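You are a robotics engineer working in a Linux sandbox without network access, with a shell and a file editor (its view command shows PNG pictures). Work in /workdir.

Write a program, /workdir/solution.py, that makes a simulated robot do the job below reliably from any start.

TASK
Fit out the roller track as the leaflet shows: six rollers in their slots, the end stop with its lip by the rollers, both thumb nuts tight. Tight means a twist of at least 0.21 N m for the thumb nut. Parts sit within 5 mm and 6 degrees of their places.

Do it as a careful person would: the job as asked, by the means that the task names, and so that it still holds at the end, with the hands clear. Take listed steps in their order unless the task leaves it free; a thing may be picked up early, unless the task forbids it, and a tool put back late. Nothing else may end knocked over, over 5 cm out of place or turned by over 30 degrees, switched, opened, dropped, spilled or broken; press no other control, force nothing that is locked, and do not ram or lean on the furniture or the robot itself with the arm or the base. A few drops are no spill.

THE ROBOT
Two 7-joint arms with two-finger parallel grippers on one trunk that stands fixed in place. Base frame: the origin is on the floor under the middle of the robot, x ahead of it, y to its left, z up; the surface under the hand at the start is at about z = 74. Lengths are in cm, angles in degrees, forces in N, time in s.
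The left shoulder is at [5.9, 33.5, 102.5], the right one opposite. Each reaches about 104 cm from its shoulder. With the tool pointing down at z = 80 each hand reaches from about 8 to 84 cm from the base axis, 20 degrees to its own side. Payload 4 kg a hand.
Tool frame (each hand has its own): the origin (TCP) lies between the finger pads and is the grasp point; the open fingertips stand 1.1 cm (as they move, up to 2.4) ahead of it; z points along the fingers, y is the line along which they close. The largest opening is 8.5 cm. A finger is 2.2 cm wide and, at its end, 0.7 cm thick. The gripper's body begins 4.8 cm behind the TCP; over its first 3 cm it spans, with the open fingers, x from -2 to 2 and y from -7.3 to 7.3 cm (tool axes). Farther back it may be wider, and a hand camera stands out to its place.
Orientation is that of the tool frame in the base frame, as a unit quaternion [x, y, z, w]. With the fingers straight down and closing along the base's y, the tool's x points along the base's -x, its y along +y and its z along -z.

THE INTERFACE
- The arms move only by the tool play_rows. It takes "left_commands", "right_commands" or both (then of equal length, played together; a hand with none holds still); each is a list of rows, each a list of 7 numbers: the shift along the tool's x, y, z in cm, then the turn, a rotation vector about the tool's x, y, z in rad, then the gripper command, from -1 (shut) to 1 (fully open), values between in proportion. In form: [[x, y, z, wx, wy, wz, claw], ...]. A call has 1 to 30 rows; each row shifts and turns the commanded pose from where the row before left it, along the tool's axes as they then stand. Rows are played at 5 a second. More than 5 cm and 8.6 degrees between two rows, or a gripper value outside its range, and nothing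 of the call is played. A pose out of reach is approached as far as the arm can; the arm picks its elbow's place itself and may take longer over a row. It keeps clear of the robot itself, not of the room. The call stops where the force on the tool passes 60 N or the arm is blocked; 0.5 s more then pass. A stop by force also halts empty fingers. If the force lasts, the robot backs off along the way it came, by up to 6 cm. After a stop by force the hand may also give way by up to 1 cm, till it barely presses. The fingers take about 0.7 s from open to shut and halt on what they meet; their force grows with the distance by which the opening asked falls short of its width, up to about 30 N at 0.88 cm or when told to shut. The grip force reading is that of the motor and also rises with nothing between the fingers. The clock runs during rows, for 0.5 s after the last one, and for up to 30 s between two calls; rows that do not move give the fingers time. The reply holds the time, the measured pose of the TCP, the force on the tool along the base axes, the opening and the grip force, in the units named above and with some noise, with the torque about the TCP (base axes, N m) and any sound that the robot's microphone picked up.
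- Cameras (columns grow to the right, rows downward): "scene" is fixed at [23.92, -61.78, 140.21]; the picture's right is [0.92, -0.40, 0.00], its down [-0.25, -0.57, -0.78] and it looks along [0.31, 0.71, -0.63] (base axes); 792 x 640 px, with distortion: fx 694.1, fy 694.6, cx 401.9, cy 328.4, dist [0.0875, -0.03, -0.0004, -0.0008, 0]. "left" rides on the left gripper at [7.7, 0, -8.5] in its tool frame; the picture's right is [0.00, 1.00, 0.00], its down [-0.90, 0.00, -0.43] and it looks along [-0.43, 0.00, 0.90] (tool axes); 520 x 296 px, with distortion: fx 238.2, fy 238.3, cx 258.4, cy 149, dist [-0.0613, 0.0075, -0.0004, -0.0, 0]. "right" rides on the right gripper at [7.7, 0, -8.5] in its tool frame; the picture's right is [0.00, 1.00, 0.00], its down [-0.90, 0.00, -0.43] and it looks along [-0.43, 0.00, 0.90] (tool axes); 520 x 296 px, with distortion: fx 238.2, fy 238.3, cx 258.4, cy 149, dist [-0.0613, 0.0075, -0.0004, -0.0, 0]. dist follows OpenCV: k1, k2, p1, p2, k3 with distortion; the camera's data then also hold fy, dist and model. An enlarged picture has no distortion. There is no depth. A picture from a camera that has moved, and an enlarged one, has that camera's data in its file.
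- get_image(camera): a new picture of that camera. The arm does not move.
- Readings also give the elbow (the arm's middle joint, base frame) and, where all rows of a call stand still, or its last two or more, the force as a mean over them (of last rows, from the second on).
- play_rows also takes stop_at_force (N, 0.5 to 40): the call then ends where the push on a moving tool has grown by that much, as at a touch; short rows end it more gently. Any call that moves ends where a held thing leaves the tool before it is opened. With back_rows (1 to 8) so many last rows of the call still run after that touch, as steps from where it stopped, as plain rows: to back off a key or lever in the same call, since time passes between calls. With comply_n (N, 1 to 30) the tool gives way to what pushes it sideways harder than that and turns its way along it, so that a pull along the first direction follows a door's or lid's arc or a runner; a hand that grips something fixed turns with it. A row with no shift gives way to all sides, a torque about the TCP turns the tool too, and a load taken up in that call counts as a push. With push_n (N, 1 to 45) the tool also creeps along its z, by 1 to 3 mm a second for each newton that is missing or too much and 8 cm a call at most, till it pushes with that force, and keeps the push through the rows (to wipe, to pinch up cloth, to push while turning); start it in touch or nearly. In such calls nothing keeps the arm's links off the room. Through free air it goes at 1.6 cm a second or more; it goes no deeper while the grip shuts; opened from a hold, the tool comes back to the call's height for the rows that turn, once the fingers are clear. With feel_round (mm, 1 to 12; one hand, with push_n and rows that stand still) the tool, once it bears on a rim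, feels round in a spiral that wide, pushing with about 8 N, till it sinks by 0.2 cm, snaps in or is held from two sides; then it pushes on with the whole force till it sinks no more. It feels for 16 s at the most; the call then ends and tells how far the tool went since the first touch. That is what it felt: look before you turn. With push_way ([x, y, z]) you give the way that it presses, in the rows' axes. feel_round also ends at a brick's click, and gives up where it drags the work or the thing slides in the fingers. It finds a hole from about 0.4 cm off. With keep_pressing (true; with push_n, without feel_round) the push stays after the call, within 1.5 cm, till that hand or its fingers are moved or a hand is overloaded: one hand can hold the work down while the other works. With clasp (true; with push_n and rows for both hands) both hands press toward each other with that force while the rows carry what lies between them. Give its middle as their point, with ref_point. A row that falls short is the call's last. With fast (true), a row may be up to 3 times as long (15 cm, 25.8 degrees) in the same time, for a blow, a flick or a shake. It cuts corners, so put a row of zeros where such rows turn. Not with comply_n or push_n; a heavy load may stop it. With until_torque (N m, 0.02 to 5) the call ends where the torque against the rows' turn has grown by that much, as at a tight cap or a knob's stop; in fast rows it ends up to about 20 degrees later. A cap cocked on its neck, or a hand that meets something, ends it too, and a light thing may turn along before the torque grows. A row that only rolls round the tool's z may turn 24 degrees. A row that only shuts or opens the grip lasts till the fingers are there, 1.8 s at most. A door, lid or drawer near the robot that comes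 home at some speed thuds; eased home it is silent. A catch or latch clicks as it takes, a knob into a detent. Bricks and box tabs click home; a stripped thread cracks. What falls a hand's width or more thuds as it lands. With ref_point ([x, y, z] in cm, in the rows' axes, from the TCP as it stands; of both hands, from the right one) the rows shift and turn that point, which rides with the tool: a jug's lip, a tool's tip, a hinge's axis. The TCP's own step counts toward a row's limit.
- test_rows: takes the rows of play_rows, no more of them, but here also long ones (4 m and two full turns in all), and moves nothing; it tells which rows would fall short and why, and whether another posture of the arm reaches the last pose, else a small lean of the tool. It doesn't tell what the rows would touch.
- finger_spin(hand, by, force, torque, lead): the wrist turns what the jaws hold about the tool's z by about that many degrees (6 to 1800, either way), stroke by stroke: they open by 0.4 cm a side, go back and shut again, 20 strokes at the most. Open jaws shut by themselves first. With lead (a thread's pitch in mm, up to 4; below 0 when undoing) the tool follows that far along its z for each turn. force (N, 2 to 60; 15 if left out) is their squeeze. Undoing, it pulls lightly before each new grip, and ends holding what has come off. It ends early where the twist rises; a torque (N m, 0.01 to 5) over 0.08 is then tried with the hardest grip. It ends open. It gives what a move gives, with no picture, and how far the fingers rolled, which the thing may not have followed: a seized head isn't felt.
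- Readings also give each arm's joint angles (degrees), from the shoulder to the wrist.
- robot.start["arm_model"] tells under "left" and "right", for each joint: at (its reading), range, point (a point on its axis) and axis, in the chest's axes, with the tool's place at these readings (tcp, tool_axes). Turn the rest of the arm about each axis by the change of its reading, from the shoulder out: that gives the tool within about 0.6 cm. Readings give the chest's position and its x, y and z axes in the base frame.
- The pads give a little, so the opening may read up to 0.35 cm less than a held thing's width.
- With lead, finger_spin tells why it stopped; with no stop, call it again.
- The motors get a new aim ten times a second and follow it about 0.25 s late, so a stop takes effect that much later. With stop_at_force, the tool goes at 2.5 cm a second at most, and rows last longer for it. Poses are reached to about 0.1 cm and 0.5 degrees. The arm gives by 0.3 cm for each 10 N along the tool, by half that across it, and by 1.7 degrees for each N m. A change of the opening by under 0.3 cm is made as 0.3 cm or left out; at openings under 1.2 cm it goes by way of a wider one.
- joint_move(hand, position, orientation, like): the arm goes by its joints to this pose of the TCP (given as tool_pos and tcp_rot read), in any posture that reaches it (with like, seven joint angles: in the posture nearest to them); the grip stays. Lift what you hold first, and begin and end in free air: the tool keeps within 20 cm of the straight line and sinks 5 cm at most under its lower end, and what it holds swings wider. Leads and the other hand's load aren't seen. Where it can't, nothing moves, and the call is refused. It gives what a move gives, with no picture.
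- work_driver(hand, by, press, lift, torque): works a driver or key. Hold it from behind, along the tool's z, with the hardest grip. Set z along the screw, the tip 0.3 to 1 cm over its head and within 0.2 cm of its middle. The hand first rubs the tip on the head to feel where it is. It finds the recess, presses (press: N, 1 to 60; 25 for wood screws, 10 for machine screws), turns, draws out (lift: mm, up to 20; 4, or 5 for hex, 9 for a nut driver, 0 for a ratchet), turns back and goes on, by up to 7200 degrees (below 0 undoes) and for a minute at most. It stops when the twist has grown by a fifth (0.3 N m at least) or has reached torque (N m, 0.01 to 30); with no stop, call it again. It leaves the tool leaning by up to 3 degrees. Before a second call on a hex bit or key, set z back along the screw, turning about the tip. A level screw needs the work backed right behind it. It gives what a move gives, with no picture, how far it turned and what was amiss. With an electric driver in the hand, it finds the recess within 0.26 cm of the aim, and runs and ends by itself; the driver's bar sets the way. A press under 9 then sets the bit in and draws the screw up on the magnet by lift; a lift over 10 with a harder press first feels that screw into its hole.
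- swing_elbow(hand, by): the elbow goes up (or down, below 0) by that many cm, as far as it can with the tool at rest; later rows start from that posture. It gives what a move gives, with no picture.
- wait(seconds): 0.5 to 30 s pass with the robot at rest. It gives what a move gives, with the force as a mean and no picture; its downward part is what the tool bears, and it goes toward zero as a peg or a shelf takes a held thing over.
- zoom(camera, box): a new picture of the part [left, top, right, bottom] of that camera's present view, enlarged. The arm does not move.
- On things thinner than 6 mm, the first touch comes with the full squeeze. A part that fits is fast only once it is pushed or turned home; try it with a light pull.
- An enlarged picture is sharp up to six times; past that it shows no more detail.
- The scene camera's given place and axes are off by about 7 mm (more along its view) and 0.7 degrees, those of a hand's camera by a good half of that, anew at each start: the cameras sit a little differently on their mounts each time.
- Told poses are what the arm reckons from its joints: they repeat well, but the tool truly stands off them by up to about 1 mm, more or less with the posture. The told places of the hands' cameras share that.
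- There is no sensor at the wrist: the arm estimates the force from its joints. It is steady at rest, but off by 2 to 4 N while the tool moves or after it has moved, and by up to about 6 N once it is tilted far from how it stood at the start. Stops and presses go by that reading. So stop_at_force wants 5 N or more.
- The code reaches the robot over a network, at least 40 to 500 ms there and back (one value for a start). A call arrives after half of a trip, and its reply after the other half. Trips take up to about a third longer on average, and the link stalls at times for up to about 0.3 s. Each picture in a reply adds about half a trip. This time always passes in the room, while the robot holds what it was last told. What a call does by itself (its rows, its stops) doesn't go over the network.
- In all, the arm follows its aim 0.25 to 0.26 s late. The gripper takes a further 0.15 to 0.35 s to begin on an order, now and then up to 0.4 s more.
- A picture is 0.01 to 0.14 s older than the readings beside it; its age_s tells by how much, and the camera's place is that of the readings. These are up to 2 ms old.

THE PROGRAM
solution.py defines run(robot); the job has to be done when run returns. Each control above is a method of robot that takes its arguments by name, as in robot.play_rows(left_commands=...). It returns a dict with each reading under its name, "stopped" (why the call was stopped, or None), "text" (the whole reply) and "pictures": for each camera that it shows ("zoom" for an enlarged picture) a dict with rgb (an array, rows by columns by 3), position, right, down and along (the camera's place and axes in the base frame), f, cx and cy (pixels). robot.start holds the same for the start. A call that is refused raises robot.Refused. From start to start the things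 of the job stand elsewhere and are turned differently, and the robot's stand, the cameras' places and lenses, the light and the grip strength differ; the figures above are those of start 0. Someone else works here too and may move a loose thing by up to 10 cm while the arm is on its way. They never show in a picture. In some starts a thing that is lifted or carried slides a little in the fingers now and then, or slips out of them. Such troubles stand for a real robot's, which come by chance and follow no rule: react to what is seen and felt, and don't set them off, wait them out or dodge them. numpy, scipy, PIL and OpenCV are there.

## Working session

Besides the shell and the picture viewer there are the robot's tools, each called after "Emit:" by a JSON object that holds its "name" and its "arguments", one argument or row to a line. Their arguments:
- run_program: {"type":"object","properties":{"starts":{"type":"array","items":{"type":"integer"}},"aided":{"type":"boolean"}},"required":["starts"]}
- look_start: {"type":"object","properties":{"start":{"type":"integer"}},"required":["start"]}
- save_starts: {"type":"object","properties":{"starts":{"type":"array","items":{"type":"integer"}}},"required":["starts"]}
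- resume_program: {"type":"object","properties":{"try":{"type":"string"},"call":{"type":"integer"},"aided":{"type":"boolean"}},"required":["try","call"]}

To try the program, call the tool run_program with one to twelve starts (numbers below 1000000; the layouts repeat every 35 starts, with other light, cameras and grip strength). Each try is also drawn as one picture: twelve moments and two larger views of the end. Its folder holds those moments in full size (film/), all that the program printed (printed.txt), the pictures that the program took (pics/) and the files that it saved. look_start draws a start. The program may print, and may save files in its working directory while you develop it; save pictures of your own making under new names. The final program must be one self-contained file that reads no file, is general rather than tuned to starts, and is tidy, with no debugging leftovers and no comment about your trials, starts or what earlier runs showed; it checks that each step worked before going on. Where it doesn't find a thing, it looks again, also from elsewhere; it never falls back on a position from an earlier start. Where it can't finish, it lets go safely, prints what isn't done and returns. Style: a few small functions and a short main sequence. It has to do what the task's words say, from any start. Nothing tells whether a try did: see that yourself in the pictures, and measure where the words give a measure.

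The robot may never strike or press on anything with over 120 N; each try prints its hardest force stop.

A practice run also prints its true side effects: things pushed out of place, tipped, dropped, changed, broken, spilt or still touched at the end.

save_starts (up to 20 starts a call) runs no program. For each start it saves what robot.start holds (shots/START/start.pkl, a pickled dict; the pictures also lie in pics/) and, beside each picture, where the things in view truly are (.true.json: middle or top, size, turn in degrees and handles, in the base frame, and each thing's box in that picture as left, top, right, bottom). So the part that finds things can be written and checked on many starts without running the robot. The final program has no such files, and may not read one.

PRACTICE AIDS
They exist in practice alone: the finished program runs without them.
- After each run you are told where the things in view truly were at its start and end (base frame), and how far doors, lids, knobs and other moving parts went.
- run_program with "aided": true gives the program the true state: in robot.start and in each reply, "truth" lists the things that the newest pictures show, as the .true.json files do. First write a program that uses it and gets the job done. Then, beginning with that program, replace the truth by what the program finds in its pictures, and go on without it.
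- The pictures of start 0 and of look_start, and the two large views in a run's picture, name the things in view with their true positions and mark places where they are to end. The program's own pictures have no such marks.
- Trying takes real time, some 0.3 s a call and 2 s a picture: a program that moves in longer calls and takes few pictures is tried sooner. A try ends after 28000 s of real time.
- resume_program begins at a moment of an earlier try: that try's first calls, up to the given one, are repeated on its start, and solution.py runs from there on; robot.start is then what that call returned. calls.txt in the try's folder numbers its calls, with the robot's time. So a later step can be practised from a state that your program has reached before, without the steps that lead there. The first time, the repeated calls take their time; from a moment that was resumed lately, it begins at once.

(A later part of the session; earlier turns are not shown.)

```bash
cd /workdir; cat src/b_vision.py
```

```text
# ---------------------------------------------------------------- seeing

# colour: the class of the outline's inside; faint: weight of an edge that parts no classes;
# patches: (class, outline of the patch, share that must show it, or must not if below 0)
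Kind = namedtuple("Kind", "shape colour faint heights yaws patches")


def strip(xs, ys):
    return box(xs, ys, [0])[[0, 1, 3, 2], :2]


def disc(radius, x=0.0, y=0.0):
    return turned([(radius, 0)], 12)[:, :2] + (x, y)


def roller_kind(radius, colour, share):
    patches = [(colour, strip(xs, (-1.1, 1.1)), share) for xs in ((-6, -2), (-2, 2), (2, 6))]
    patches += [(colour, strip((-6, 6), ys), -0.6) for ys in ((-2.9, -2.1), (2.1, 2.9))]
    patches += [(colour, strip((x, x + 1), (-1.3, 1.3)), -0.5) for x in (-8.2, 7.2)]
    patches += [("plain", strip((-6.2, 6.2), (-1.2, 1.2)), 0.7)]
    return Kind(roller_shape(radius), "plain" if colour == "shiny" else colour, 0.3, (2.1, 4.4), range(0, 180, 5), patches)


KINDS = {
    "track": Kind(track_shape(), "blue", 0.0, (0.0,), range(0, 360, 4),
                  [("blue", strip((x, x + 2), (y, y + 16)), 0.4) for x in (-9, 7) for y in (1, 18)]
                  + [("blue", strip((-8, 8), (-2.5, 1.5)), 0.5), ("blue", strip((-6, 6), (33, 35)), 0.3),
                     ("blue", strip((-4, 4), (7, 31)), -0.7)]),
    "steel": roller_kind(1.5, "shiny", 0.2),
    "rubber": roller_kind(1.55, "dark", 0.7),
    "stop": Kind(stop_shape(), "orange", 0.0, (0.0, 5.0), range(0, 180, 5),
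                 [("orange", strip((x, x + 6), (-1.7, 1.7)), 0.6) for x in (-9, -3, 3)]
                 + [("orange", strip((x, x + 1.5), (-2, 2)), -0.6) for x in (-11.5, 10)]),
    "nut": Kind(nut_shape(), "dark", 0.0, (0.8, 6.0), [0],
                [("dark", disc(1.2), 0.75)] + [("dark", disc(0.7, *at), -0.25) for at in disc(2.8)[::2]]),
}


def ramp(value, low, high):
    return np.clip((value - low) / (high - low), 0, 1)


class View:
    """A hand camera's picture without distortion, scaled so that the table is (1, 1, 1)."""

    def __init__(self, hand, picture):
        self.hand, self.f, self.centre = hand, picture["f"], np.array([picture["cx"], picture["cy"]])
        axes = Rotation.from_matrix(np.c_[picture["right"], picture["down"], picture["along"]]).as_matrix()
        self.tool, self.told = hand.at, placed(apply(hand.at, [7.7, 0, -8.5]), axes)
        rgb = picture["rgb"].astype(np.float32)
        if "dist" in picture:
            lens, pinhole = (np.array([[self.f, 0, picture["cx"]], [0, fy, picture["cy"]], [0, 0, 1]])
                             for fy in (picture["fy"], self.f))
            maps = cv2.initUndistortRectifyMap(lens, np.array(picture["dist"], float), None, pinhole,
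                                               rgb.shape[1::-1], cv2.CV_32FC1)
            rgb = cv2.remap(rgb, *maps, cv2.INTER_CUBIC, borderMode=cv2.BORDER_REPLICATE)
        if hand.white is None:
            hand.white = np.median(rgb[:len(rgb) // 2].reshape(-1, 3), axis=0)
        self.rgb = cv2.GaussianBlur(np.maximum(rgb, 0) / hand.white, (0, 0), 0.6)
        self.classes = self.classify()
        fingers = self.cover([self.project(apply(hand.at, body)) for body in finger_shape(hand.gap)])
        margin = int(self.f * (0.012 if hand.calibrated else 0.06)) * 2 + 1
        self.free = 1 - cv2.dilate(fingers, np.ones((margin, margin), np.uint8)).astype(np.float32)

    def classify(self):
        red, green, blue = cv2.split(cv2.GaussianBlur(self.rgb, (0, 0), 0.6))
        light = (red + green + blue) / 3
        warmth = (red - blue) / (red + blue + 0.2)
        plain = ramp(abs(warmth), 0.2, 0.1)
        return {"blue": ramp(-warmth, 0.1, 0.25), "plain": plain, "light": light,
                "orange": ramp((red - green) / (red + green + 0.1), 0.17, 0.27),
                "dark": ramp(light, 0.62, 0.42) * plain}

    def project(self, points, mount=None):
        """Pixels of points in the base frame; far outside the picture for those behind the camera."""
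        camera = self.told @ (self.hand.mount if mount is None else mount)
        local = (points - camera[:3, 3]) @ camera[:3, :3]
        depth = local[..., 2:]
        return np.where(depth > 1.0, local[..., :2] / np.maximum(depth, 1.0) * self.f + self.centre, -1e5)

    def cover(self, bodies, scale=1):
        """Mask of what the projected bodies cover."""
        mask = np.zeros(np.array(self.rgb.shape[:2]) * scale, np.uint8)
        for pixels in bodies:
            pixels = pixels[pixels[:, 0] > -1e5]
            if len(pixels) > 2:
                hull = cv2.convexHull(np.round(((pixels + 0.5) * scale - 0.5) * 16).astype(np.int32))
                cv2.fillConvexPoly(mask, hull, 1, shift=4)
        return mask


def sample(image, pixels):
    return cv2.remap(image, pixels.astype(np.float32), None, cv2.INTER_LINEAR)


def outline(view, shape, at, step=3.0):
    """Points of the shape on its outline in the view, their pixels, and the outward normals there."""
    bodies = [view.project(apply(at, body)) for body in shape]
    points, normals = [np.zeros((0, 3))], [np.zeros((0, 2))]
    for body, pixels in zip(shape, bodies):
        if pixels.min() > -1e4:
            start = cv2.convexHull(pixels.astype(np.float32), returnPoints=False)[:, 0]
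            end = np.roll(start, -1)
            edge = pixels[end] - pixels[start]
            length = norm(edge, axis=1) + 1e-9
            walk = np.arange(step / 2, length.sum(), step)
            k = np.searchsorted(length.cumsum(), walk)
            left = ((length.cumsum()[k] - walk) / length[k])[:, None]
            points.append(body[start[k]] * left + body[end[k]] * (1 - left))
            normals.append(edge[k, ::-1] * (1, -1) / length[k, None])
    points, normals = np.vstack(points), np.vstack(normals)
    pixels = view.project(apply(at, points))
    keep = ((pixels > 3) & (pixels < np.array(view.rgb.shape[1::-1]) - 4)).all(axis=1)
    points, pixels, normals = points[keep], pixels[keep], normals[keep]
    if len(points):
        beside = pixels[:, None] + normals[:, None] * np.array([1.2, 2.5])[:, None]
        keep = ~sample(view.cover(bodies, 2), beside * 2 + 0.5).any(axis=1) & (sample(view.free, beside) > 0.9).all(axis=1)
        points, pixels, normals = points[keep], pixels[keep], normals[keep]
    return points, pixels, normals


def find_edges(view, kind, pixels, normals, reach):
    """How far along each normal the object's edge lies, and whether there is one."""
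    steps = np.arange(-np.ceil(reach) - 2.5, np.ceil(reach) + 2.6, 0.5)
    line = pixels[:, None] + normals[:, None] * steps[:, None]
    rgb, inside, free = (sample(image, line) for image in (view.rgb, view.classes[kind.colour], view.free))
    change = norm(rgb[:, 2:-6] - rgb[:, 6:-2], axis=2)
    parting = (np.maximum(inside[:, :-8] - inside[:, 8:], 0) + kind.faint) * free[:, 4:-4]
    before, here, after = change[:, :-2], change[:, 1:-1], change[:, 2:]
    steps = steps[5:-5]
    strength = np.sqrt(here) * parting[:, 1:-1] * (here >= before) * (here >= after) * (here > 0.1) * (parting[:, 1:-1] > 0.25)
    best = np.arange(len(pixels)), (strength * (1 - 0.3 * abs(steps) / steps[-1])).argmax(axis=1)
    fine = (after[best] - before[best]) / np.maximum(2 * here[best] - before[best] - after[best], 1e-6)
    return steps[best[1]] + np.clip(fine, -1, 1) / 4, strength[best] > 0


def edge_matches(view, kind, at, reach):
    """Outline points with the edges found within reach (cm) of them, and the number of points tried."""
    points, pixels, normals = outline(view, kind.shape, at)
    if not len(points):
        return points, pixels, normals, 0
    scale = view.f / np.median(norm(apply(at, points) - view.told[:3, 3], axis=1))
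    offset, found = find_edges(view, kind, pixels, normals, max(reach * scale, 1.5))
    return points[found], (pixels + normals * offset[:, None])[found], normals[found], len(points)


def fit(views, kind, at, freedom, reach=1.0, calibrate=False):
    """Move the pose until the outline lies on the views' edges; returns it and the share that does.

    freedom: how far it may plausibly shift along and turn about its own axes.
    With calibrate, the mount of the camera is fitted as well.
    """
    hand, start = views[0].hand, at
    spread = np.r_[freedom, [0.5, 0.5, 0.5, 0.6, 0.6, 0.6] if calibrate else []]
    x, share = np.zeros(len(spread)), 0.0

    def misses(x, matches):
        at, mount = start @ nudge(x * spread), nudge(x[6:] * spread[6:]) if calibrate else None
        return np.concatenate([((view.project(apply(at, points), mount) - edges) * normals).sum(axis=1)
                               for view, (points, edges, normals, _) in zip(views, matches)])

    for near in (reach, reach * 0.7, reach * 0.4, reach * 0.25, 0.15, 0.15):
        matches = [edge_matches(view, kind, at, near) for view in views]
        if sum(len(match[0]) for match in matches) < 12:
            return at, 0.0
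        soft = max(0.5, near * 4)
        x = least_squares(lambda x: np.r_[np.arcsinh(misses(x, matches) / soft * 2), x], x,
                          loss="soft_l1", f_scale=1.5, max_nfev=15).x
        at = start @ nudge(x * spread)
        if calibrate:
            hand.mount = nudge(x[6:] * spread[6:])
        share = (abs(misses(x, matches)) < 1.0).sum() / sum(match[3] for match in matches)
    return at, share


def align(view, kind, at, moves):
    """Of the poses at @ move, the one whose outline meets the most edges."""
    points, _, normals = outline(view, kind.shape, at, step=4.0)
    if len(points) < 8:
        return at
    poses = at @ moves
    pixels = view.project(points @ poses[:, :3, :3].transpose(0, 2, 1) + poses[:, None, :3, 3])
    change = norm(sample(view.rgb, pixels - normals * 1.5) - sample(view.rgb, pixels + normals * 1.5), axis=2)
    inside, outside = (sample(view.classes[kind.colour], pixels + normals * k) for k in (-2.5, 2.5))
    parting = np.maximum(inside - outside, 0) + kind.faint * inside
    evidence = np.sqrt(np.minimum(change, 0.8)) * np.minimum(parting, 0.6) * sample(view.free, pixels)
    return poses[evidence.sum(axis=1).argmax()]


def moves(**ranges):
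    """All poses on a grid; each keyword of pose() gives (half range, step)."""
    steps = [np.arange(-round(half / step), round(half / step) + 1) * step for half, step in ranges.values()]
    return np.array([pose(**dict(zip(ranges, values))) for values in product(*steps)])


def from_above(view, height, xs, ys):
    """The view's classes on a level grid at this height over the table; 0 where nothing is seen."""
    pixels = view.project(np.stack([*np.meshgrid(xs, ys), np.full((len(ys), len(xs)), TABLE + height)], axis=-1))
    maps = {name: sample(image, pixels) for name, image in {**view.classes, "free": view.free}.items()}
    wide = cv2.getStructuringElement(cv2.MORPH_ELLIPSE, (int(3.4 / (xs[1] - xs[0])) | 1,) * 2)
    streak = cv2.morphologyEx(maps["light"], cv2.MORPH_TOPHAT, wide)
    maps["shiny"] = ramp(streak, 0.15, 0.35) * ramp(maps["light"], 0.8, 1.0) * maps["plain"]
    return {name: image * maps["free"] for name, image in maps.items()}


def search(view, kind, height, middle, span, cell=0.3):
    """Poses at this height where the view shows the kind's patches of colour, best first."""
    xs, ys = (np.arange(m - s, m + s, cell) for m, s in zip(middle, span))
    maps = from_above(view, height, xs, ys)
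    half = int(max(norm(corners, axis=1).max() for _, corners, _ in kind.patches) / cell) + 2
    best, best_yaw = np.zeros((2, len(ys), len(xs)), np.float32)
    for yaw in kind.yaws:
        total, fits = 0.0, True
        for name, corners, need in kind.patches:
            kernel = np.zeros((2 * half + 1, 2 * half + 1), np.float32)
            cv2.fillConvexPoly(kernel, np.round(corners @ pose(yaw=yaw)[:2, :2].T / cell + half).astype(np.int32), 1)
            seen, shown = (cv2.filter2D(maps[key], -1, kernel / kernel.sum(), borderType=cv2.BORDER_CONSTANT)
                           for key in ("free", name))
            share = shown / np.maximum(seen, 0.4)
            share = share if need > 0 else 1 - share
            total, fits = total + share * (0.5 + 0.5 * seen), fits & (share > abs(need))
            if not fits.any():
                break
        best_yaw[total * fits > best] = yaw
        best = np.maximum(best, total * fits)
    found = []
    while best.max() > 0 and len(found) < 10:
        row, column = np.unravel_index(cv2.GaussianBlur(best, (0, 0), 1).argmax(), best.shape)
        found.append(pose(xs[column], ys[row], TABLE + height, best_yaw[row, column]))
        cv2.circle(best, (int(column), int(row)), int(2.5 / cell), 0, -1)
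    return found


SLIDES = {"track": moves(x=(2, 0.5), y=(4, 0.5), yaw=(4, 1)), "nut": moves(x=(0.8, 0.2), y=(0.8, 0.2))}
SLIDES["steel"] = SLIDES["rubber"] = SLIDES["stop"] = moves(x=(3, 0.25), y=(1, 0.2), yaw=(6, 1.5))
FREEDOM = {"track": [1, 1, 0.1, 0.01, 0.01, 2], "stop": [1, 1, 0.1, 0.1, 0.1, 3], "nut": [0.5, 0.5, 0.02, 0.01, 0.01, 0.01]}
FREEDOM["steel"] = FREEDOM["rubber"] = [1, 1, 0.3, 0.01, 0.5, 3]


def detect(view, name, height, middle, span):
    kind, found = KINDS[name], []
    for guess in search(view, kind, height, middle, span, 0.5 if name == "track" else 0.3):
        for turn in (0, 180) if name == "stop" else (0,):
            found.append(fit([view], kind, align(view, kind, guess @ pose(yaw=turn), SLIDES[name]), FREEDOM[name], 0.5))
    found.sort(key=lambda one: -one[1])
    return [one for k, one in enumerate(found) if all(apart(one[0], other[0]) > 2.5 for other in found[:k])]
```

```bash
cd /workdir; cat src/c_hand.py; cat dev/build.sh; cat dev/tail.py; cat dev/lib.py
```

```text
# ---------------------------------------------------------------- moving

DOWN = pose(pitch=180)
REACH, WRIST = 72.3, 31.0  # shoulder to wrist at the most; wrist to TCP


def unpack(at):
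    """A tool pose as position, heading, and lean from straight down (rotation vector, level)."""
    axis = np.cross([0, 0, -1], at[:3, 2])
    lean = axis / max(norm(axis), 1e-9) * angle([0, 0, -1], at[:3, 2])
    upright = inv(nudge(np.r_[0, 0, 0, lean])) @ at @ DOWN
    return np.r_[at[:3, 3], np.degrees(np.arctan2(upright[1, 0], upright[0, 0])), lean[:2]]


def pack(six):
    return nudge([*six[:3], *six[4:], 0]) @ pose(yaw=six[3]) @ DOWN


def raised(at, by):
    return pose(z=by) @ at


class Hand:
    def __init__(self, robot, side):
        self.robot, self.side, self.sense = robot, side, 1 if side == "left" else -1
        self.shoulder = np.add(robot.start["chest position"], robot.start["arm_model"][side]["point"][1])
        self.mount, self.white, self.calibrated, self.track, self.claw = np.eye(4), None, False, None, 1.0
        self.read(robot.start)

    def read(self, reply):
        self.at = placed(reply[self.side + "_tool_pos"], Rotation.from_quat(reply[self.side + "_tcp_rot"]).as_matrix())
        self.gap, self.wrist = reply[self.side + "_finger_gap"], reply[self.side + "_joint angles"][6]
        return reply

    def play(self, rows, **options):
        return self.read(self.robot.play_rows(**{self.side + "_commands": rows}, **options))

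    def stretch(self, at):
        """From the shoulder to the wrist, with the tool at this pose."""
        return apply(at, [0, 0, -WRIST]) - self.shoulder

    def bearing(self, at):
        return np.degrees(np.arctan2(*self.stretch(at)[1::-1]))

    def twist(self, at):
        """The last joint's angle that this pose needs with the elbow up."""
        return 180 - (self.sense * (unpack(at)[3] - self.bearing(at))) % 360

    def can_reach(self, at):
        return norm(self.stretch(at)) < REACH and abs(self.twist(at)) < 160

    def drawn_in(self, at):
        """The pose, moved level toward the shoulder as far as needed to lie within reach."""
        arm = self.stretch(at)
        excess = max(1 - np.sqrt(REACH ** 2 - arm[2] ** 2) / norm(arm[:2]), 0)
        return pose(*(-arm[:2] * excess)) @ at

    def unwound(self, at, twist):
        """As unpack, with the heading that the last joint reaches without passing its end."""
        six = unpack(at)
        six[3] += 360 * np.round((self.bearing(at) + self.sense * (180 - twist) - six[3]) / 360)
        return six

    def move(self, *goals, step=4.0, **options):
        """Go through the poses in straight lines, step cm a row; False if something stopped the hand."""
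        last, at, rows = self.unwound(self.at, self.wrist), self.at, []
        for goal in goals:
            six = self.unwound(goal, self.twist(goal))
            six[3] = last[3] + (six[3] - last[3] + 180) % 360 - 180 if apart(goal, self.at) < 0.01 else six[3]
            change = six - last
            count = int(max(norm(change[:3]) / step, (abs(change[3]) + norm(change[4:])) / min(8, step * 4))) + 1
            for k in range(1, count + 1):
                row, at = inv(at) @ pack(last + change * k / count), pack(last + change * k / count)
                rows.append([*row[:3, 3].tolist(), *Rotation.from_matrix(row[:3, :3]).as_rotvec().tolist(), self.claw])
            last = six
        rows += [[0] * 6 + [self.claw]]
        return not any(self.play(rows[k:k + 30], **options)["stopped"] for k in range(0, len(rows), 30))

    def grip(self, gap):
        self.claw = float(np.clip(gap / 4.25 - 1, -1, 1))
        self.play([[0] * 6 + [self.claw]] * 2)

    def look(self):
        return View(self, self.robot.get_image(camera=self.side)["pictures"][self.side])

    def look_closer(self, view, point, times):
        half = np.array(view.rgb.shape[1::-1]) / 2 / times
        middle = np.clip(view.project(point), half, half * (2 * times - 1))
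        corners = np.r_[middle - half, middle + half].astype(int).tolist()
        return View(self, self.robot.zoom(camera=self.side, box=corners)["pictures"]["zoom"])

#!/bin/bash
# build.sh file... : a_geom + b_vision + c_hand + given files
cd /workdir; cat src/a_geom.py src/b_vision.py src/c_hand.py "$@" > solution.py; python3 -m py_compile solution.py

# ---- development logging
import pickle as _pk, time as _tm, traceback as _tb, sys as _sys
class _Log:
    def __init__(s, robot):
        s.r, s.start, s.Refused, s.calls, s.n = robot, robot.start, robot.Refused, [], 0
        s.truth = robot.start.get('truth'); s.state = robot.start
        s.f = open('log.txt', 'w'); s.pics = []
    def say(s, *a):
        with np.printoptions(precision=2, suppress=True, linewidth=250): print(f'[{s.n}]', *a, file=s.f, flush=True)
    def __getattr__(s, name):
        def call(**kw):
            s.n += 1
            r = getattr(s.r, name)(**kw)
            if 'clock' in r:
                s.state = r
                side = kw.get('hand') or ('left' if 'left_commands' in kw else 'right')
                at = placed(r[side+'_tool_pos'], Rotation.from_quat(r[side+'_tcp_rot']).as_matrix())
                extra = {k: v for k, v in r.items() if not k.startswith(('left', 'right', 'chest', 'text', 'clock', 'truth', 'pictures')) and v}
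                s.say('  >', name[:6], side[0], len(kw.get(side+'_commands', [])), {k: v for k, v in kw.items() if 'commands' not in k} or '', f"t={r['clock']}", unpack(at), 'gap', r[side+'_finger_gap'], 'F', r[side+'_force'], 'q7', r[side+'_joint angles'][6], extra or '')
            if r.get('pictures'):
                s.truth = r.get('truth')
                s.pics.append(dict(n=s.n, camera=kw.get('camera'), picture=list(r['pictures'].values())[0], truth=s.truth, state={k: v for k, v in s.state.items() if k not in ('pictures', 'truth', 'text', 'arm_model')},
                                   hands={k: (h.mount.copy(), h.white, h.track) for k, h in _hands.items()}))
            return r
        return call
_hands = {}
_hi = Hand.__init__
def _init(self, robot, side):
    _hi(self, robot, side); _hands[side] = self
Hand.__init__ = _init
def ypr(T): return np.r_[T[:3, 3], Rotation.from_matrix(T[:3, :3]).as_euler('ZYX', degrees=True)]
_run = run
def run(robot):
    global LOG
    LOG = _Log(robot)
    try:
        _run(LOG)
    except Exception:
        LOG.say(_tb.format_exc()); print(_tb.format_exc()[-600:])
    finally:
        for p in LOG.pics:
            p['picture'] = dict(p['picture']); p['picture']['rgb'] = cv2.imencode('.png', p['picture']['rgb'])[1]
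        _pk.dump(dict(pics=LOG.pics, hands={k: (h.mount, h.white, h.track) for k, h in _hands.items()}), open('log.pkl', 'wb'))
import pickle,json,time,sys
exec(open('/workdir/src/a_geom.py').read()+open('/workdir/src/b_vision.py').read())
np.set_printoptions(precision=2,suppress=True,linewidth=200)
class FH:
    def __init__(s,at,gap=8.5): s.at=at;s.gap=gap;s.white=None;s.mount=np.eye(4);s.calibrated=False
def start_views(s):
    d=pickle.load(open(f'/workdir/shots/{s}/start.pkl','rb'))
    return [View(FH(placed(d[h+'_tool_pos'],Rotation.from_quat(d[h+'_tcp_rot']).as_matrix())),d['pictures'][h]) for h in('left','right')]
def truth(s):
    T={}
    for c in ['scene','left','right']:
        for t in json.load(open(f'/workdir/shots/{s}/pics/000_{c}.true.json'))['things']: T[(t['name'],tuple(t['centre']))]=t
    return list(T.values())
def ypr(T): return np.r_[T[:3,3],Rotation.from_matrix(T[:3,:3]).as_euler('ZYX',degrees=True)]
def draw(v,items=(),k=2,gain=110):
    im=cv2.resize(np.clip(v.rgb[:,:,::-1]*gain+(1-v.free[...,None])*[0,0,40],0,255).astype('u1'),None,fx=k,fy=k,interpolation=cv2.INTER_CUBIC)
    for shape,at,col in items:
        for p in outline(v,shape,at,2)[1]: cv2.circle(im,tuple(np.round((p+.5)*k-.5).astype(int).tolist()),0,col,-1)
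    return im
def grid(ims,cols,out='/workdir/dev/a.png'):
    H=max(i.shape[0] for i in ims);W=max(i.shape[1] for i in ims)
    ims=[np.pad(i,((0,H-i.shape[0]),(0,W-i.shape[1]),(0,0))) for i in ims]
    while len(ims)%cols: ims.append(ims[0]*0)
    cv2.imwrite(out,np.vstack([np.hstack(ims[i:i+cols]) for i in range(0,len(ims),cols)]))
def load(run):
    import glob
    d=pickle.load(open(glob.glob(f'/workdir/runs/{run}*/log.pkl')[0],'rb'));out={}
    for p in d['pics']:
        c=p['camera'];pic=dict(p['picture']);pic['rgb']=cv2.imdecode(pic['rgb'],1)
        if c=='scene': continue
        st=p['state'];h=FH(placed(st[c+'_tool_pos'],Rotation.from_quat(st[c+'_tcp_rot']).as_matrix()),st[c+'_finger_gap'])
        h.mount,h.white,h.track=d['hands'][c];h.calibrated=True;h.side=c
        v=View(h,pic);v.truth=p['truth'];v.n=p['n'];v.zoom='dist' not in pic;out[p['n']]=v
    return out
NAMES={'steel roller':'steel','rubber roller':'rubber','end stop':'stop','thumb nut':'nut'}
def true_parts(v):
    o=[]
    for t in v.truth or []:
        k=NAMES.get(t['name'])
        if k: o.append((k,pose(*np.subtract(t['centre'],[0,0,2.5 if k=='stop' else 0]),t['yaw']+(90 if k=='stop' else -90))))
    return o
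```

```bash
cd /workdir; cat dev/e1.py; cat dev/fitdims.py; ls dev; ls -d */ ; ls runs 2>/dev/null
```

```text
def tr(name,near):
    t=min((t for t in LOG.truth if t['name']==name),key=lambda t:norm(np.subtract(t['centre'][:2],near)))
    LOG.say('truth',name,t['centre'],t['yaw'],t['tilt'])
    return t
def run(robot):
    L,R=Hand(robot,'left'),Hand(robot,'right')
    v=L.look();R.look()
    track=max(detect(v,'track',0,(62,-8),(20,28)),key=lambda x:x[1])[0]
    R.move(pack([38,-42,100,-90,0,0]))
    for h,ys in((L,20),(R,10)):
        vs=[]
        for x,y,z,yaw,pitch in((-3,ys-4,22,15,0),(2,ys,20,100,0),(3,ys,22,180,-20),(3,ys-6,12,180,0)):
            h.move(track@pose(x,y,z,yaw*h.sense)@DOWN@pose(pitch=-pitch));vs.append(h.look())
        h.track,sh=fit(vs,KINDS['track'],track,[1,1,.05,.01,.01,2],1.0,True);h.calibrated=True
        LOG.say('cal',h.side,ypr(h.track),sh,ypr(h.mount))
        if h is L:
            # roller
            L.grip(4.4)
            g=pose(55.8,33.9,76.3,-21+180)@pose(z=tip_ahead(3)-.9)@DOWN
            L.move(raised(L.at,6),raised(g,10));L.look();tr('steel roller',(55.8,33.9))
            L.move(raised(g,2));L.move(g,step=.5,stop_at_force=12);L.grip(0);L.look()
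            s=L.track@pose(0,SLOT_Y[0],AXLE_HEIGHT,180)@pose(z=tip_ahead(3)-.9)@DOWN
            L.move(raised(g,8),raised(s,6.5),raised(s,3));v=L.look();tr('steel roller',(60,23));L.look_closer(v,apply(L.at,[6.5,0,1.5]),2)
            L.move(raised(s,-.3),step=.3,stop_at_force=8);L.look();tr('steel roller',(60,23))
            L.grip(3.8);L.move(raised(s,9));L.look();tr('steel roller',(60,23))
            # stop
            L.grip(2.4)
            G=pose(0,1.8,2.0+tip_ahead(.4),180)@DOWN
            g=pose(75.1,16.8,74,103)@G
            L.move(L.drawn_in(raised(g,10)));L.look();tr('end stop',(75,17))
            L.move(L.drawn_in(raised(g,4)),raised(g,1));L.move(g,step=.5,stop_at_force=12);L.grip(0);L.look()
            s=L.track@pose(z=RAIL_TOP)@G
            L.move(L.drawn_in(raised(g,9)),pose(-9)@raised(g,9),raised(s,4.5));L.move(raised(s,2.6));v=L.look();tr('end stop',(60,-8));L.look_closer(v,apply(L.at,[7,1.8,4]),2)
            L.move(raised(s,-.3),step=.3,stop_at_force=8);L.look();tr('end stop',(60,-8))
            L.grip(2.4);L.move(raised(s,9));L.look();tr('end stop',(60,-8))
            L.move(pack([38,42,100,90,0,0]))
    R.grip(4.2)
    G=pose(z=-.25+tip_ahead(2.9))@DOWN
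    g=pose(58,11.9,74.8,-180)@G
    R.move(raised(R.at,6),raised(g,12));v=R.look();tr('thumb nut',(58,12));R.look_closer(v,np.array([58,11.9,75]),3)
    R.move(raised(g,2));R.move(g,step=.5,stop_at_force=12);R.grip(0);R.look()
    s=R.track@pose(-STUD_X,0,STUD_TOP+.8,-180)@G
    R.move(raised(g,12),raised(s,5.3),raised(s,1));v=R.look();tr('thumb nut',(52,-8));R.look_closer(v,apply(R.at,[0,0,2]),3)
    R.move(raised(s,-1.5),step=.3,stop_at_force=6);R.look();tr('thumb nut',(52,-8))
    r=R.play([[0]*6+[-1]]*5,push_n=8,feel_round=3);LOG.say(r['text'][-400:]);R.look();tr('thumb nut',(52,-8))
    for k in range(4):
        r=R.read(robot.finger_spin(hand='right',by=1800,force=15,torque=.3,lead=1.25));LOG.say(r['text'][-400:]);R.look();tr('thumb nut',(52,-8))
        robot.zoom(camera='scene',box=[330,250,590,460])
import pickle,numpy as np,cv2,sys
from scipy.spatial.transform import Rotation as Rot
from scipy.optimize import least_squares
from scipy.ndimage import map_coordinates,gaussian_filter
np.set_printoptions(precision=3,suppress=True,linewidth=200)
V=pickle.load(open('runs/005_start0/views.pkl','rb'))
MODE=sys.argv[1] if len(sys.argv)>1 else 'cam'
class View:
    def __init__(s,side,p,R,v):
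        s.side=side;s.f,s.cx,s.cy=v['f'],v['cx'],v['cy'];im=v['rgb']
        if 'dist' in v:
            K=np.array([[v['f'],0,v['cx']],[0,v['fy'],v['cy']],[0,0,1]]);K2=K.copy();K2[1,1]=v['f']
            mx,my=cv2.initUndistortRectifyMap(K,np.array(v['dist']),None,K2,im.shape[1::-1],cv2.CV_32FC1)
            im=cv2.remap(im,mx,my,cv2.INTER_CUBIC)
        s.im=im.astype('f4');s.C=Rot.from_matrix(np.c_[v['right'],v['down'],v['along']]).as_matrix();s.o=np.array(v['position'])
        s.zoom='dist' not in v
        al={'tool':0,'cam':1}[MODE] if MODE in('tool','cam') else float(MODE)
        s.o=al*s.o+(1-al)*(p+s.C@np.array([[0,1,0],[-.9027,0,-.4303],[-.4303,0,.9027]])@np.array([7.7,0,-8.5]))
    def proj(s,P,m):
        c=((P-s.o)@s.C-m[:3])@Rot.from_rotvec(m[3:6]).as_matrix()
        return c[...,:2]/c[...,2:]*s.f+[s.cx,s.cy]
views=[View(*v) for v in V]
def box(x0,x1,y0,y1,z0,z1): return np.array([[x,y,z] for x in(x0,x1) for y in (y0,y1) for z in(z0,z1)])
def cyl(x,y,r,z0,z1,r1=None,n=24):
    a=np.arange(n)*2*np.pi/n
    return np.vstack([np.c_[x+q*np.cos(a),y+q*np.sin(a),a*0+z] for q,z in((r,z0),(r1 or r,z1))])
D0=dict(px=9.4,py0=-2.1,py1=2.1,pz0=5.1,pz1=5.5,ri=6.8,ro=7.2,y0=-2.1,y1=33.9,H=5.5,fo=9.1,ft=.3,s0=5.7,sp=5.0,sw=.4,sc=.75,sz=4.3,cz=5.1,b0=3.0,b1=4.4,b2=32.3,b3=33.7,bz0=.5,bz=2.0)
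def frame(d):
    g=type('g',(),d);P=[box(-g.px,g.px,g.py0,g.py1,g.pz0,g.pz1),box(-g.ri,g.ri,g.b0,g.b1,g.bz0,g.bz),box(-g.ri,g.ri,g.b2,g.b3,g.bz0,g.bz)]
    for s in(1,-1):
        P+=[box(s*g.ri,s*g.fo,g.y0,g.y1,0,g.ft),box(s*g.ri,s*g.ro,g.y0,g.y1,0,g.sz)]
        for k in range(7):
            a=g.s0+(k-1)*g.sp;b=a+g.sp
            L=[(a+g.sw,g.sz-.3),(a+g.sw,g.cz),(a+g.sc,g.H)] if k else [(g.py1-1,g.sz-.3),(g.py1-1,g.H)]
            Rr=[(b-g.sw,g.sz-.3),(b-g.sw,g.cz),(b-g.sc,g.H)] if k<6 else [(g.y1,g.sz-.3),(g.y1,g.H)]
            P.append(np.array([[s*x,y,z] for x in(g.ri,g.ro) for y,z in L+Rr]))
    return P
def place(P,q):
    return P@Rot.from_euler('z',q[2]).as_matrix().T+[q[0],q[1],q[3]]
def outline(v,parts,q,m,step):
    uv=[v.proj(place(p,q),m) for p in parts]
    H,W=v.im.shape[:2];S=3
    mask=np.zeros((H*S,W*S),'u1');I=[];off=0
    for u in uv:
        h=cv2.convexHull(u.astype('f4'),returnPoints=False)[:,0]
        cv2.fillConvexPoly(mask,np.round(((u[h]+.5)*S-.5)*16).astype('i4'),1,shift=4)
        for a,b in zip(h,np.roll(h,-1)):
            L=np.linalg.norm(u[a]-u[b]);n=max(int(L/step),1)
            if L<1e-3: continue
            for t in (np.arange(n)+.5)/n: I.append((off+a,off+b,t))
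        off+=len(u)
    I=np.array(I);U=np.vstack(uv);a,b,t=I[:,0].astype(int),I[:,1].astype(int),I[:,2:]
    P=place(np.vstack(parts),q)
    pt=v.proj(P[a]*(1-t)+P[b]*t,m);d=U[b]-U[a];d/=np.linalg.norm(d,axis=1)[:,None];n=np.c_[d[:,1],-d[:,0]]
    ok=(pt>8).all(1)&(pt<[W-8,H-8]).all(1)
    for k in(1,3):
        o=np.clip(np.round((pt+k*n+.5)*S-.5).astype(int),0,[W*S-1,H*S-1]); ok&=mask[o[:,1],o[:,0]]==0
    return a[ok],b[ok],t[ok],pt[ok],n[ok]
def match(F,pt,n,rng,thr):
    s=np.arange(-rng-1.5,rng+1.51,.5);g=pt[:,None]+s[None,:,None]*n[:,None]
    pr=map_coordinates(F,[g[...,1],g[...,0]],order=1,mode='nearest')
    gr=pr[:,:-4]-pr[:,4:];k=gr[:,1:-1].argmax(1)+1;i=np.arange(len(k))
    a,b,c=gr[i,k-1],gr[i,k],gr[i,k+1];d=np.clip(.5*(a-c)/np.minimum(a-2*b+c,-1e-6),-1,1)
    return pt+n*(s[k+2]+d*.5)[:,None],(b>thr)&(b>=a)&(b>=c)
def run(model,D0,feat,q0,m0,freem,thr,sched,fixz=False):
    keys=list(D0);x=np.r_[q0,m0,[D0[k] for k in keys]];x0=x.copy()
    M=lambda x,v:x[4:10] if v.side=='left' else x[10:16]
    Fs=[gaussian_filter(feat(v.im),1.0 if v.zoom else .6) for v in views]
    for rng,fd in sched:
        parts=model(dict(zip(keys,x[16:])));obs=[]
        for v,F in zip(views,Fs):
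            a,b,t,pt,n=outline(v,parts,x[:4],M(x,v),8 if v.zoom else 4)
            if len(a)==0: continue
            tg,ok=match(F,pt,n,max(2,rng*v.f/238),thr);obs.append((v,a[ok],b[ok],t[ok],tg[ok],n[ok]))
        w=np.r_[0,0,0,1000 if fixz else 1,np.tile([1,1,1,50,50,50],2)*(1 if freem else 1e4),np.ones(len(keys))*fd]
        def res(x,split=False):
            P=place(np.vstack(model(dict(zip(keys,x[16:])))),x[:4])
            r=[((v.proj(P[a]*(1-t)+P[b]*t,M(x,v))-tg)*n).sum(1)*(238/v.f)**.5 for v,a,b,t,tg,n in obs]
            return r if split else np.concatenate(r+[(x-x0)*w])
        x=least_squares(res,x,loss='cauchy',f_scale=max(.3,rng/5),max_nfev=12,x_scale='jac').x
        r=res(x)[:-len(x)];print(rng,len(r),'med',np.median(abs(r)).round(3))
    print('q',x[:4],np.degrees(x[2]),'\nL',x[4:7],np.degrees(x[7:10]),'R',x[10:13],np.degrees(x[13:16]))
    print({k:round(float(a),3) for k,a in zip(keys,x[16:])})
    parts=model(dict(zip(keys,x[16:])))
    for i,v in enumerate(views):
        im=cv2.resize(np.clip(v.im[:,:,::-1]*1.4,0,255).astype('u1'),None,fx=2,fy=2,interpolation=cv2.INTER_CUBIC)
        for p in outline(v,parts,x[:4],M(x,v),2)[3]: cv2.circle(im,tuple(np.round((p+.5)*2-.5).astype(int).tolist()),0,(0,255,0),-1)
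        cv2.imwrite(f'dev/o{i:02d}.png',im)
    return x
if __name__=='__main__':
    x=run(frame,D0,lambda im:im[...,2]-im[...,0],[59.9,-8.35,0,74],np.zeros(12),True,5,[(7,100),(5,30),(3,5),(2,1),(1.5,1),(1,1),(1,1)])
    np.save(f'dev/x_{MODE}.npy',x)
a.png
b.png
base.py
build.sh
e1.py
fit2.py
fitdims.py
frames.json
layouts.py
leaf.py
lib.py
m0.png
m1.png
m2.png
mo.py
mont.py
o00.png
o01.png
o02.png
o03.png
o04.png
o05.png
o06.png
o07.png
o08.png
o09.png
o10.png
o11.png
o12.png
o13.png
o14.png
o15.png
o16.png
o17.png
o18.png
o19.png
o20.png
o21.png
o22.png
o23.png
o24.png
o25.png
o26.png
o27.png
o28.png
o29.png
o30.png
o31.png
o32.png
o33.png
o34.png
o35.png
o36.png
o37.png
rect.py
t.txt
t1.py
t2.pkl
t2.py
tail.py
tri.py
v00.png
v01.png
v02.png
v03.png
v04.png
v05.png
v06.png
v07.png
v08.png
v09.png
v1.py
v10.png
v11.png
v12.png
v13.png
v14.png
v15.png
v16.png
v17.png
v18.png
v19.png
v20.png
v21.png
v22.png
v23.png
v24.png
v25.png
v26.png
v27.png
v28.png
v29.png
v30.png
v31.png
v32.png
v33.png
v34.png
v35.png
v36.png
v37.png
x_-0.3.npy
x_0.3.npy
x_cam.npy
x_tool.npy
__pycache__/
dev/
pics/
runs/
shots/
src/
start0/
002_start1
004_start0
005_start0
006_start0
```

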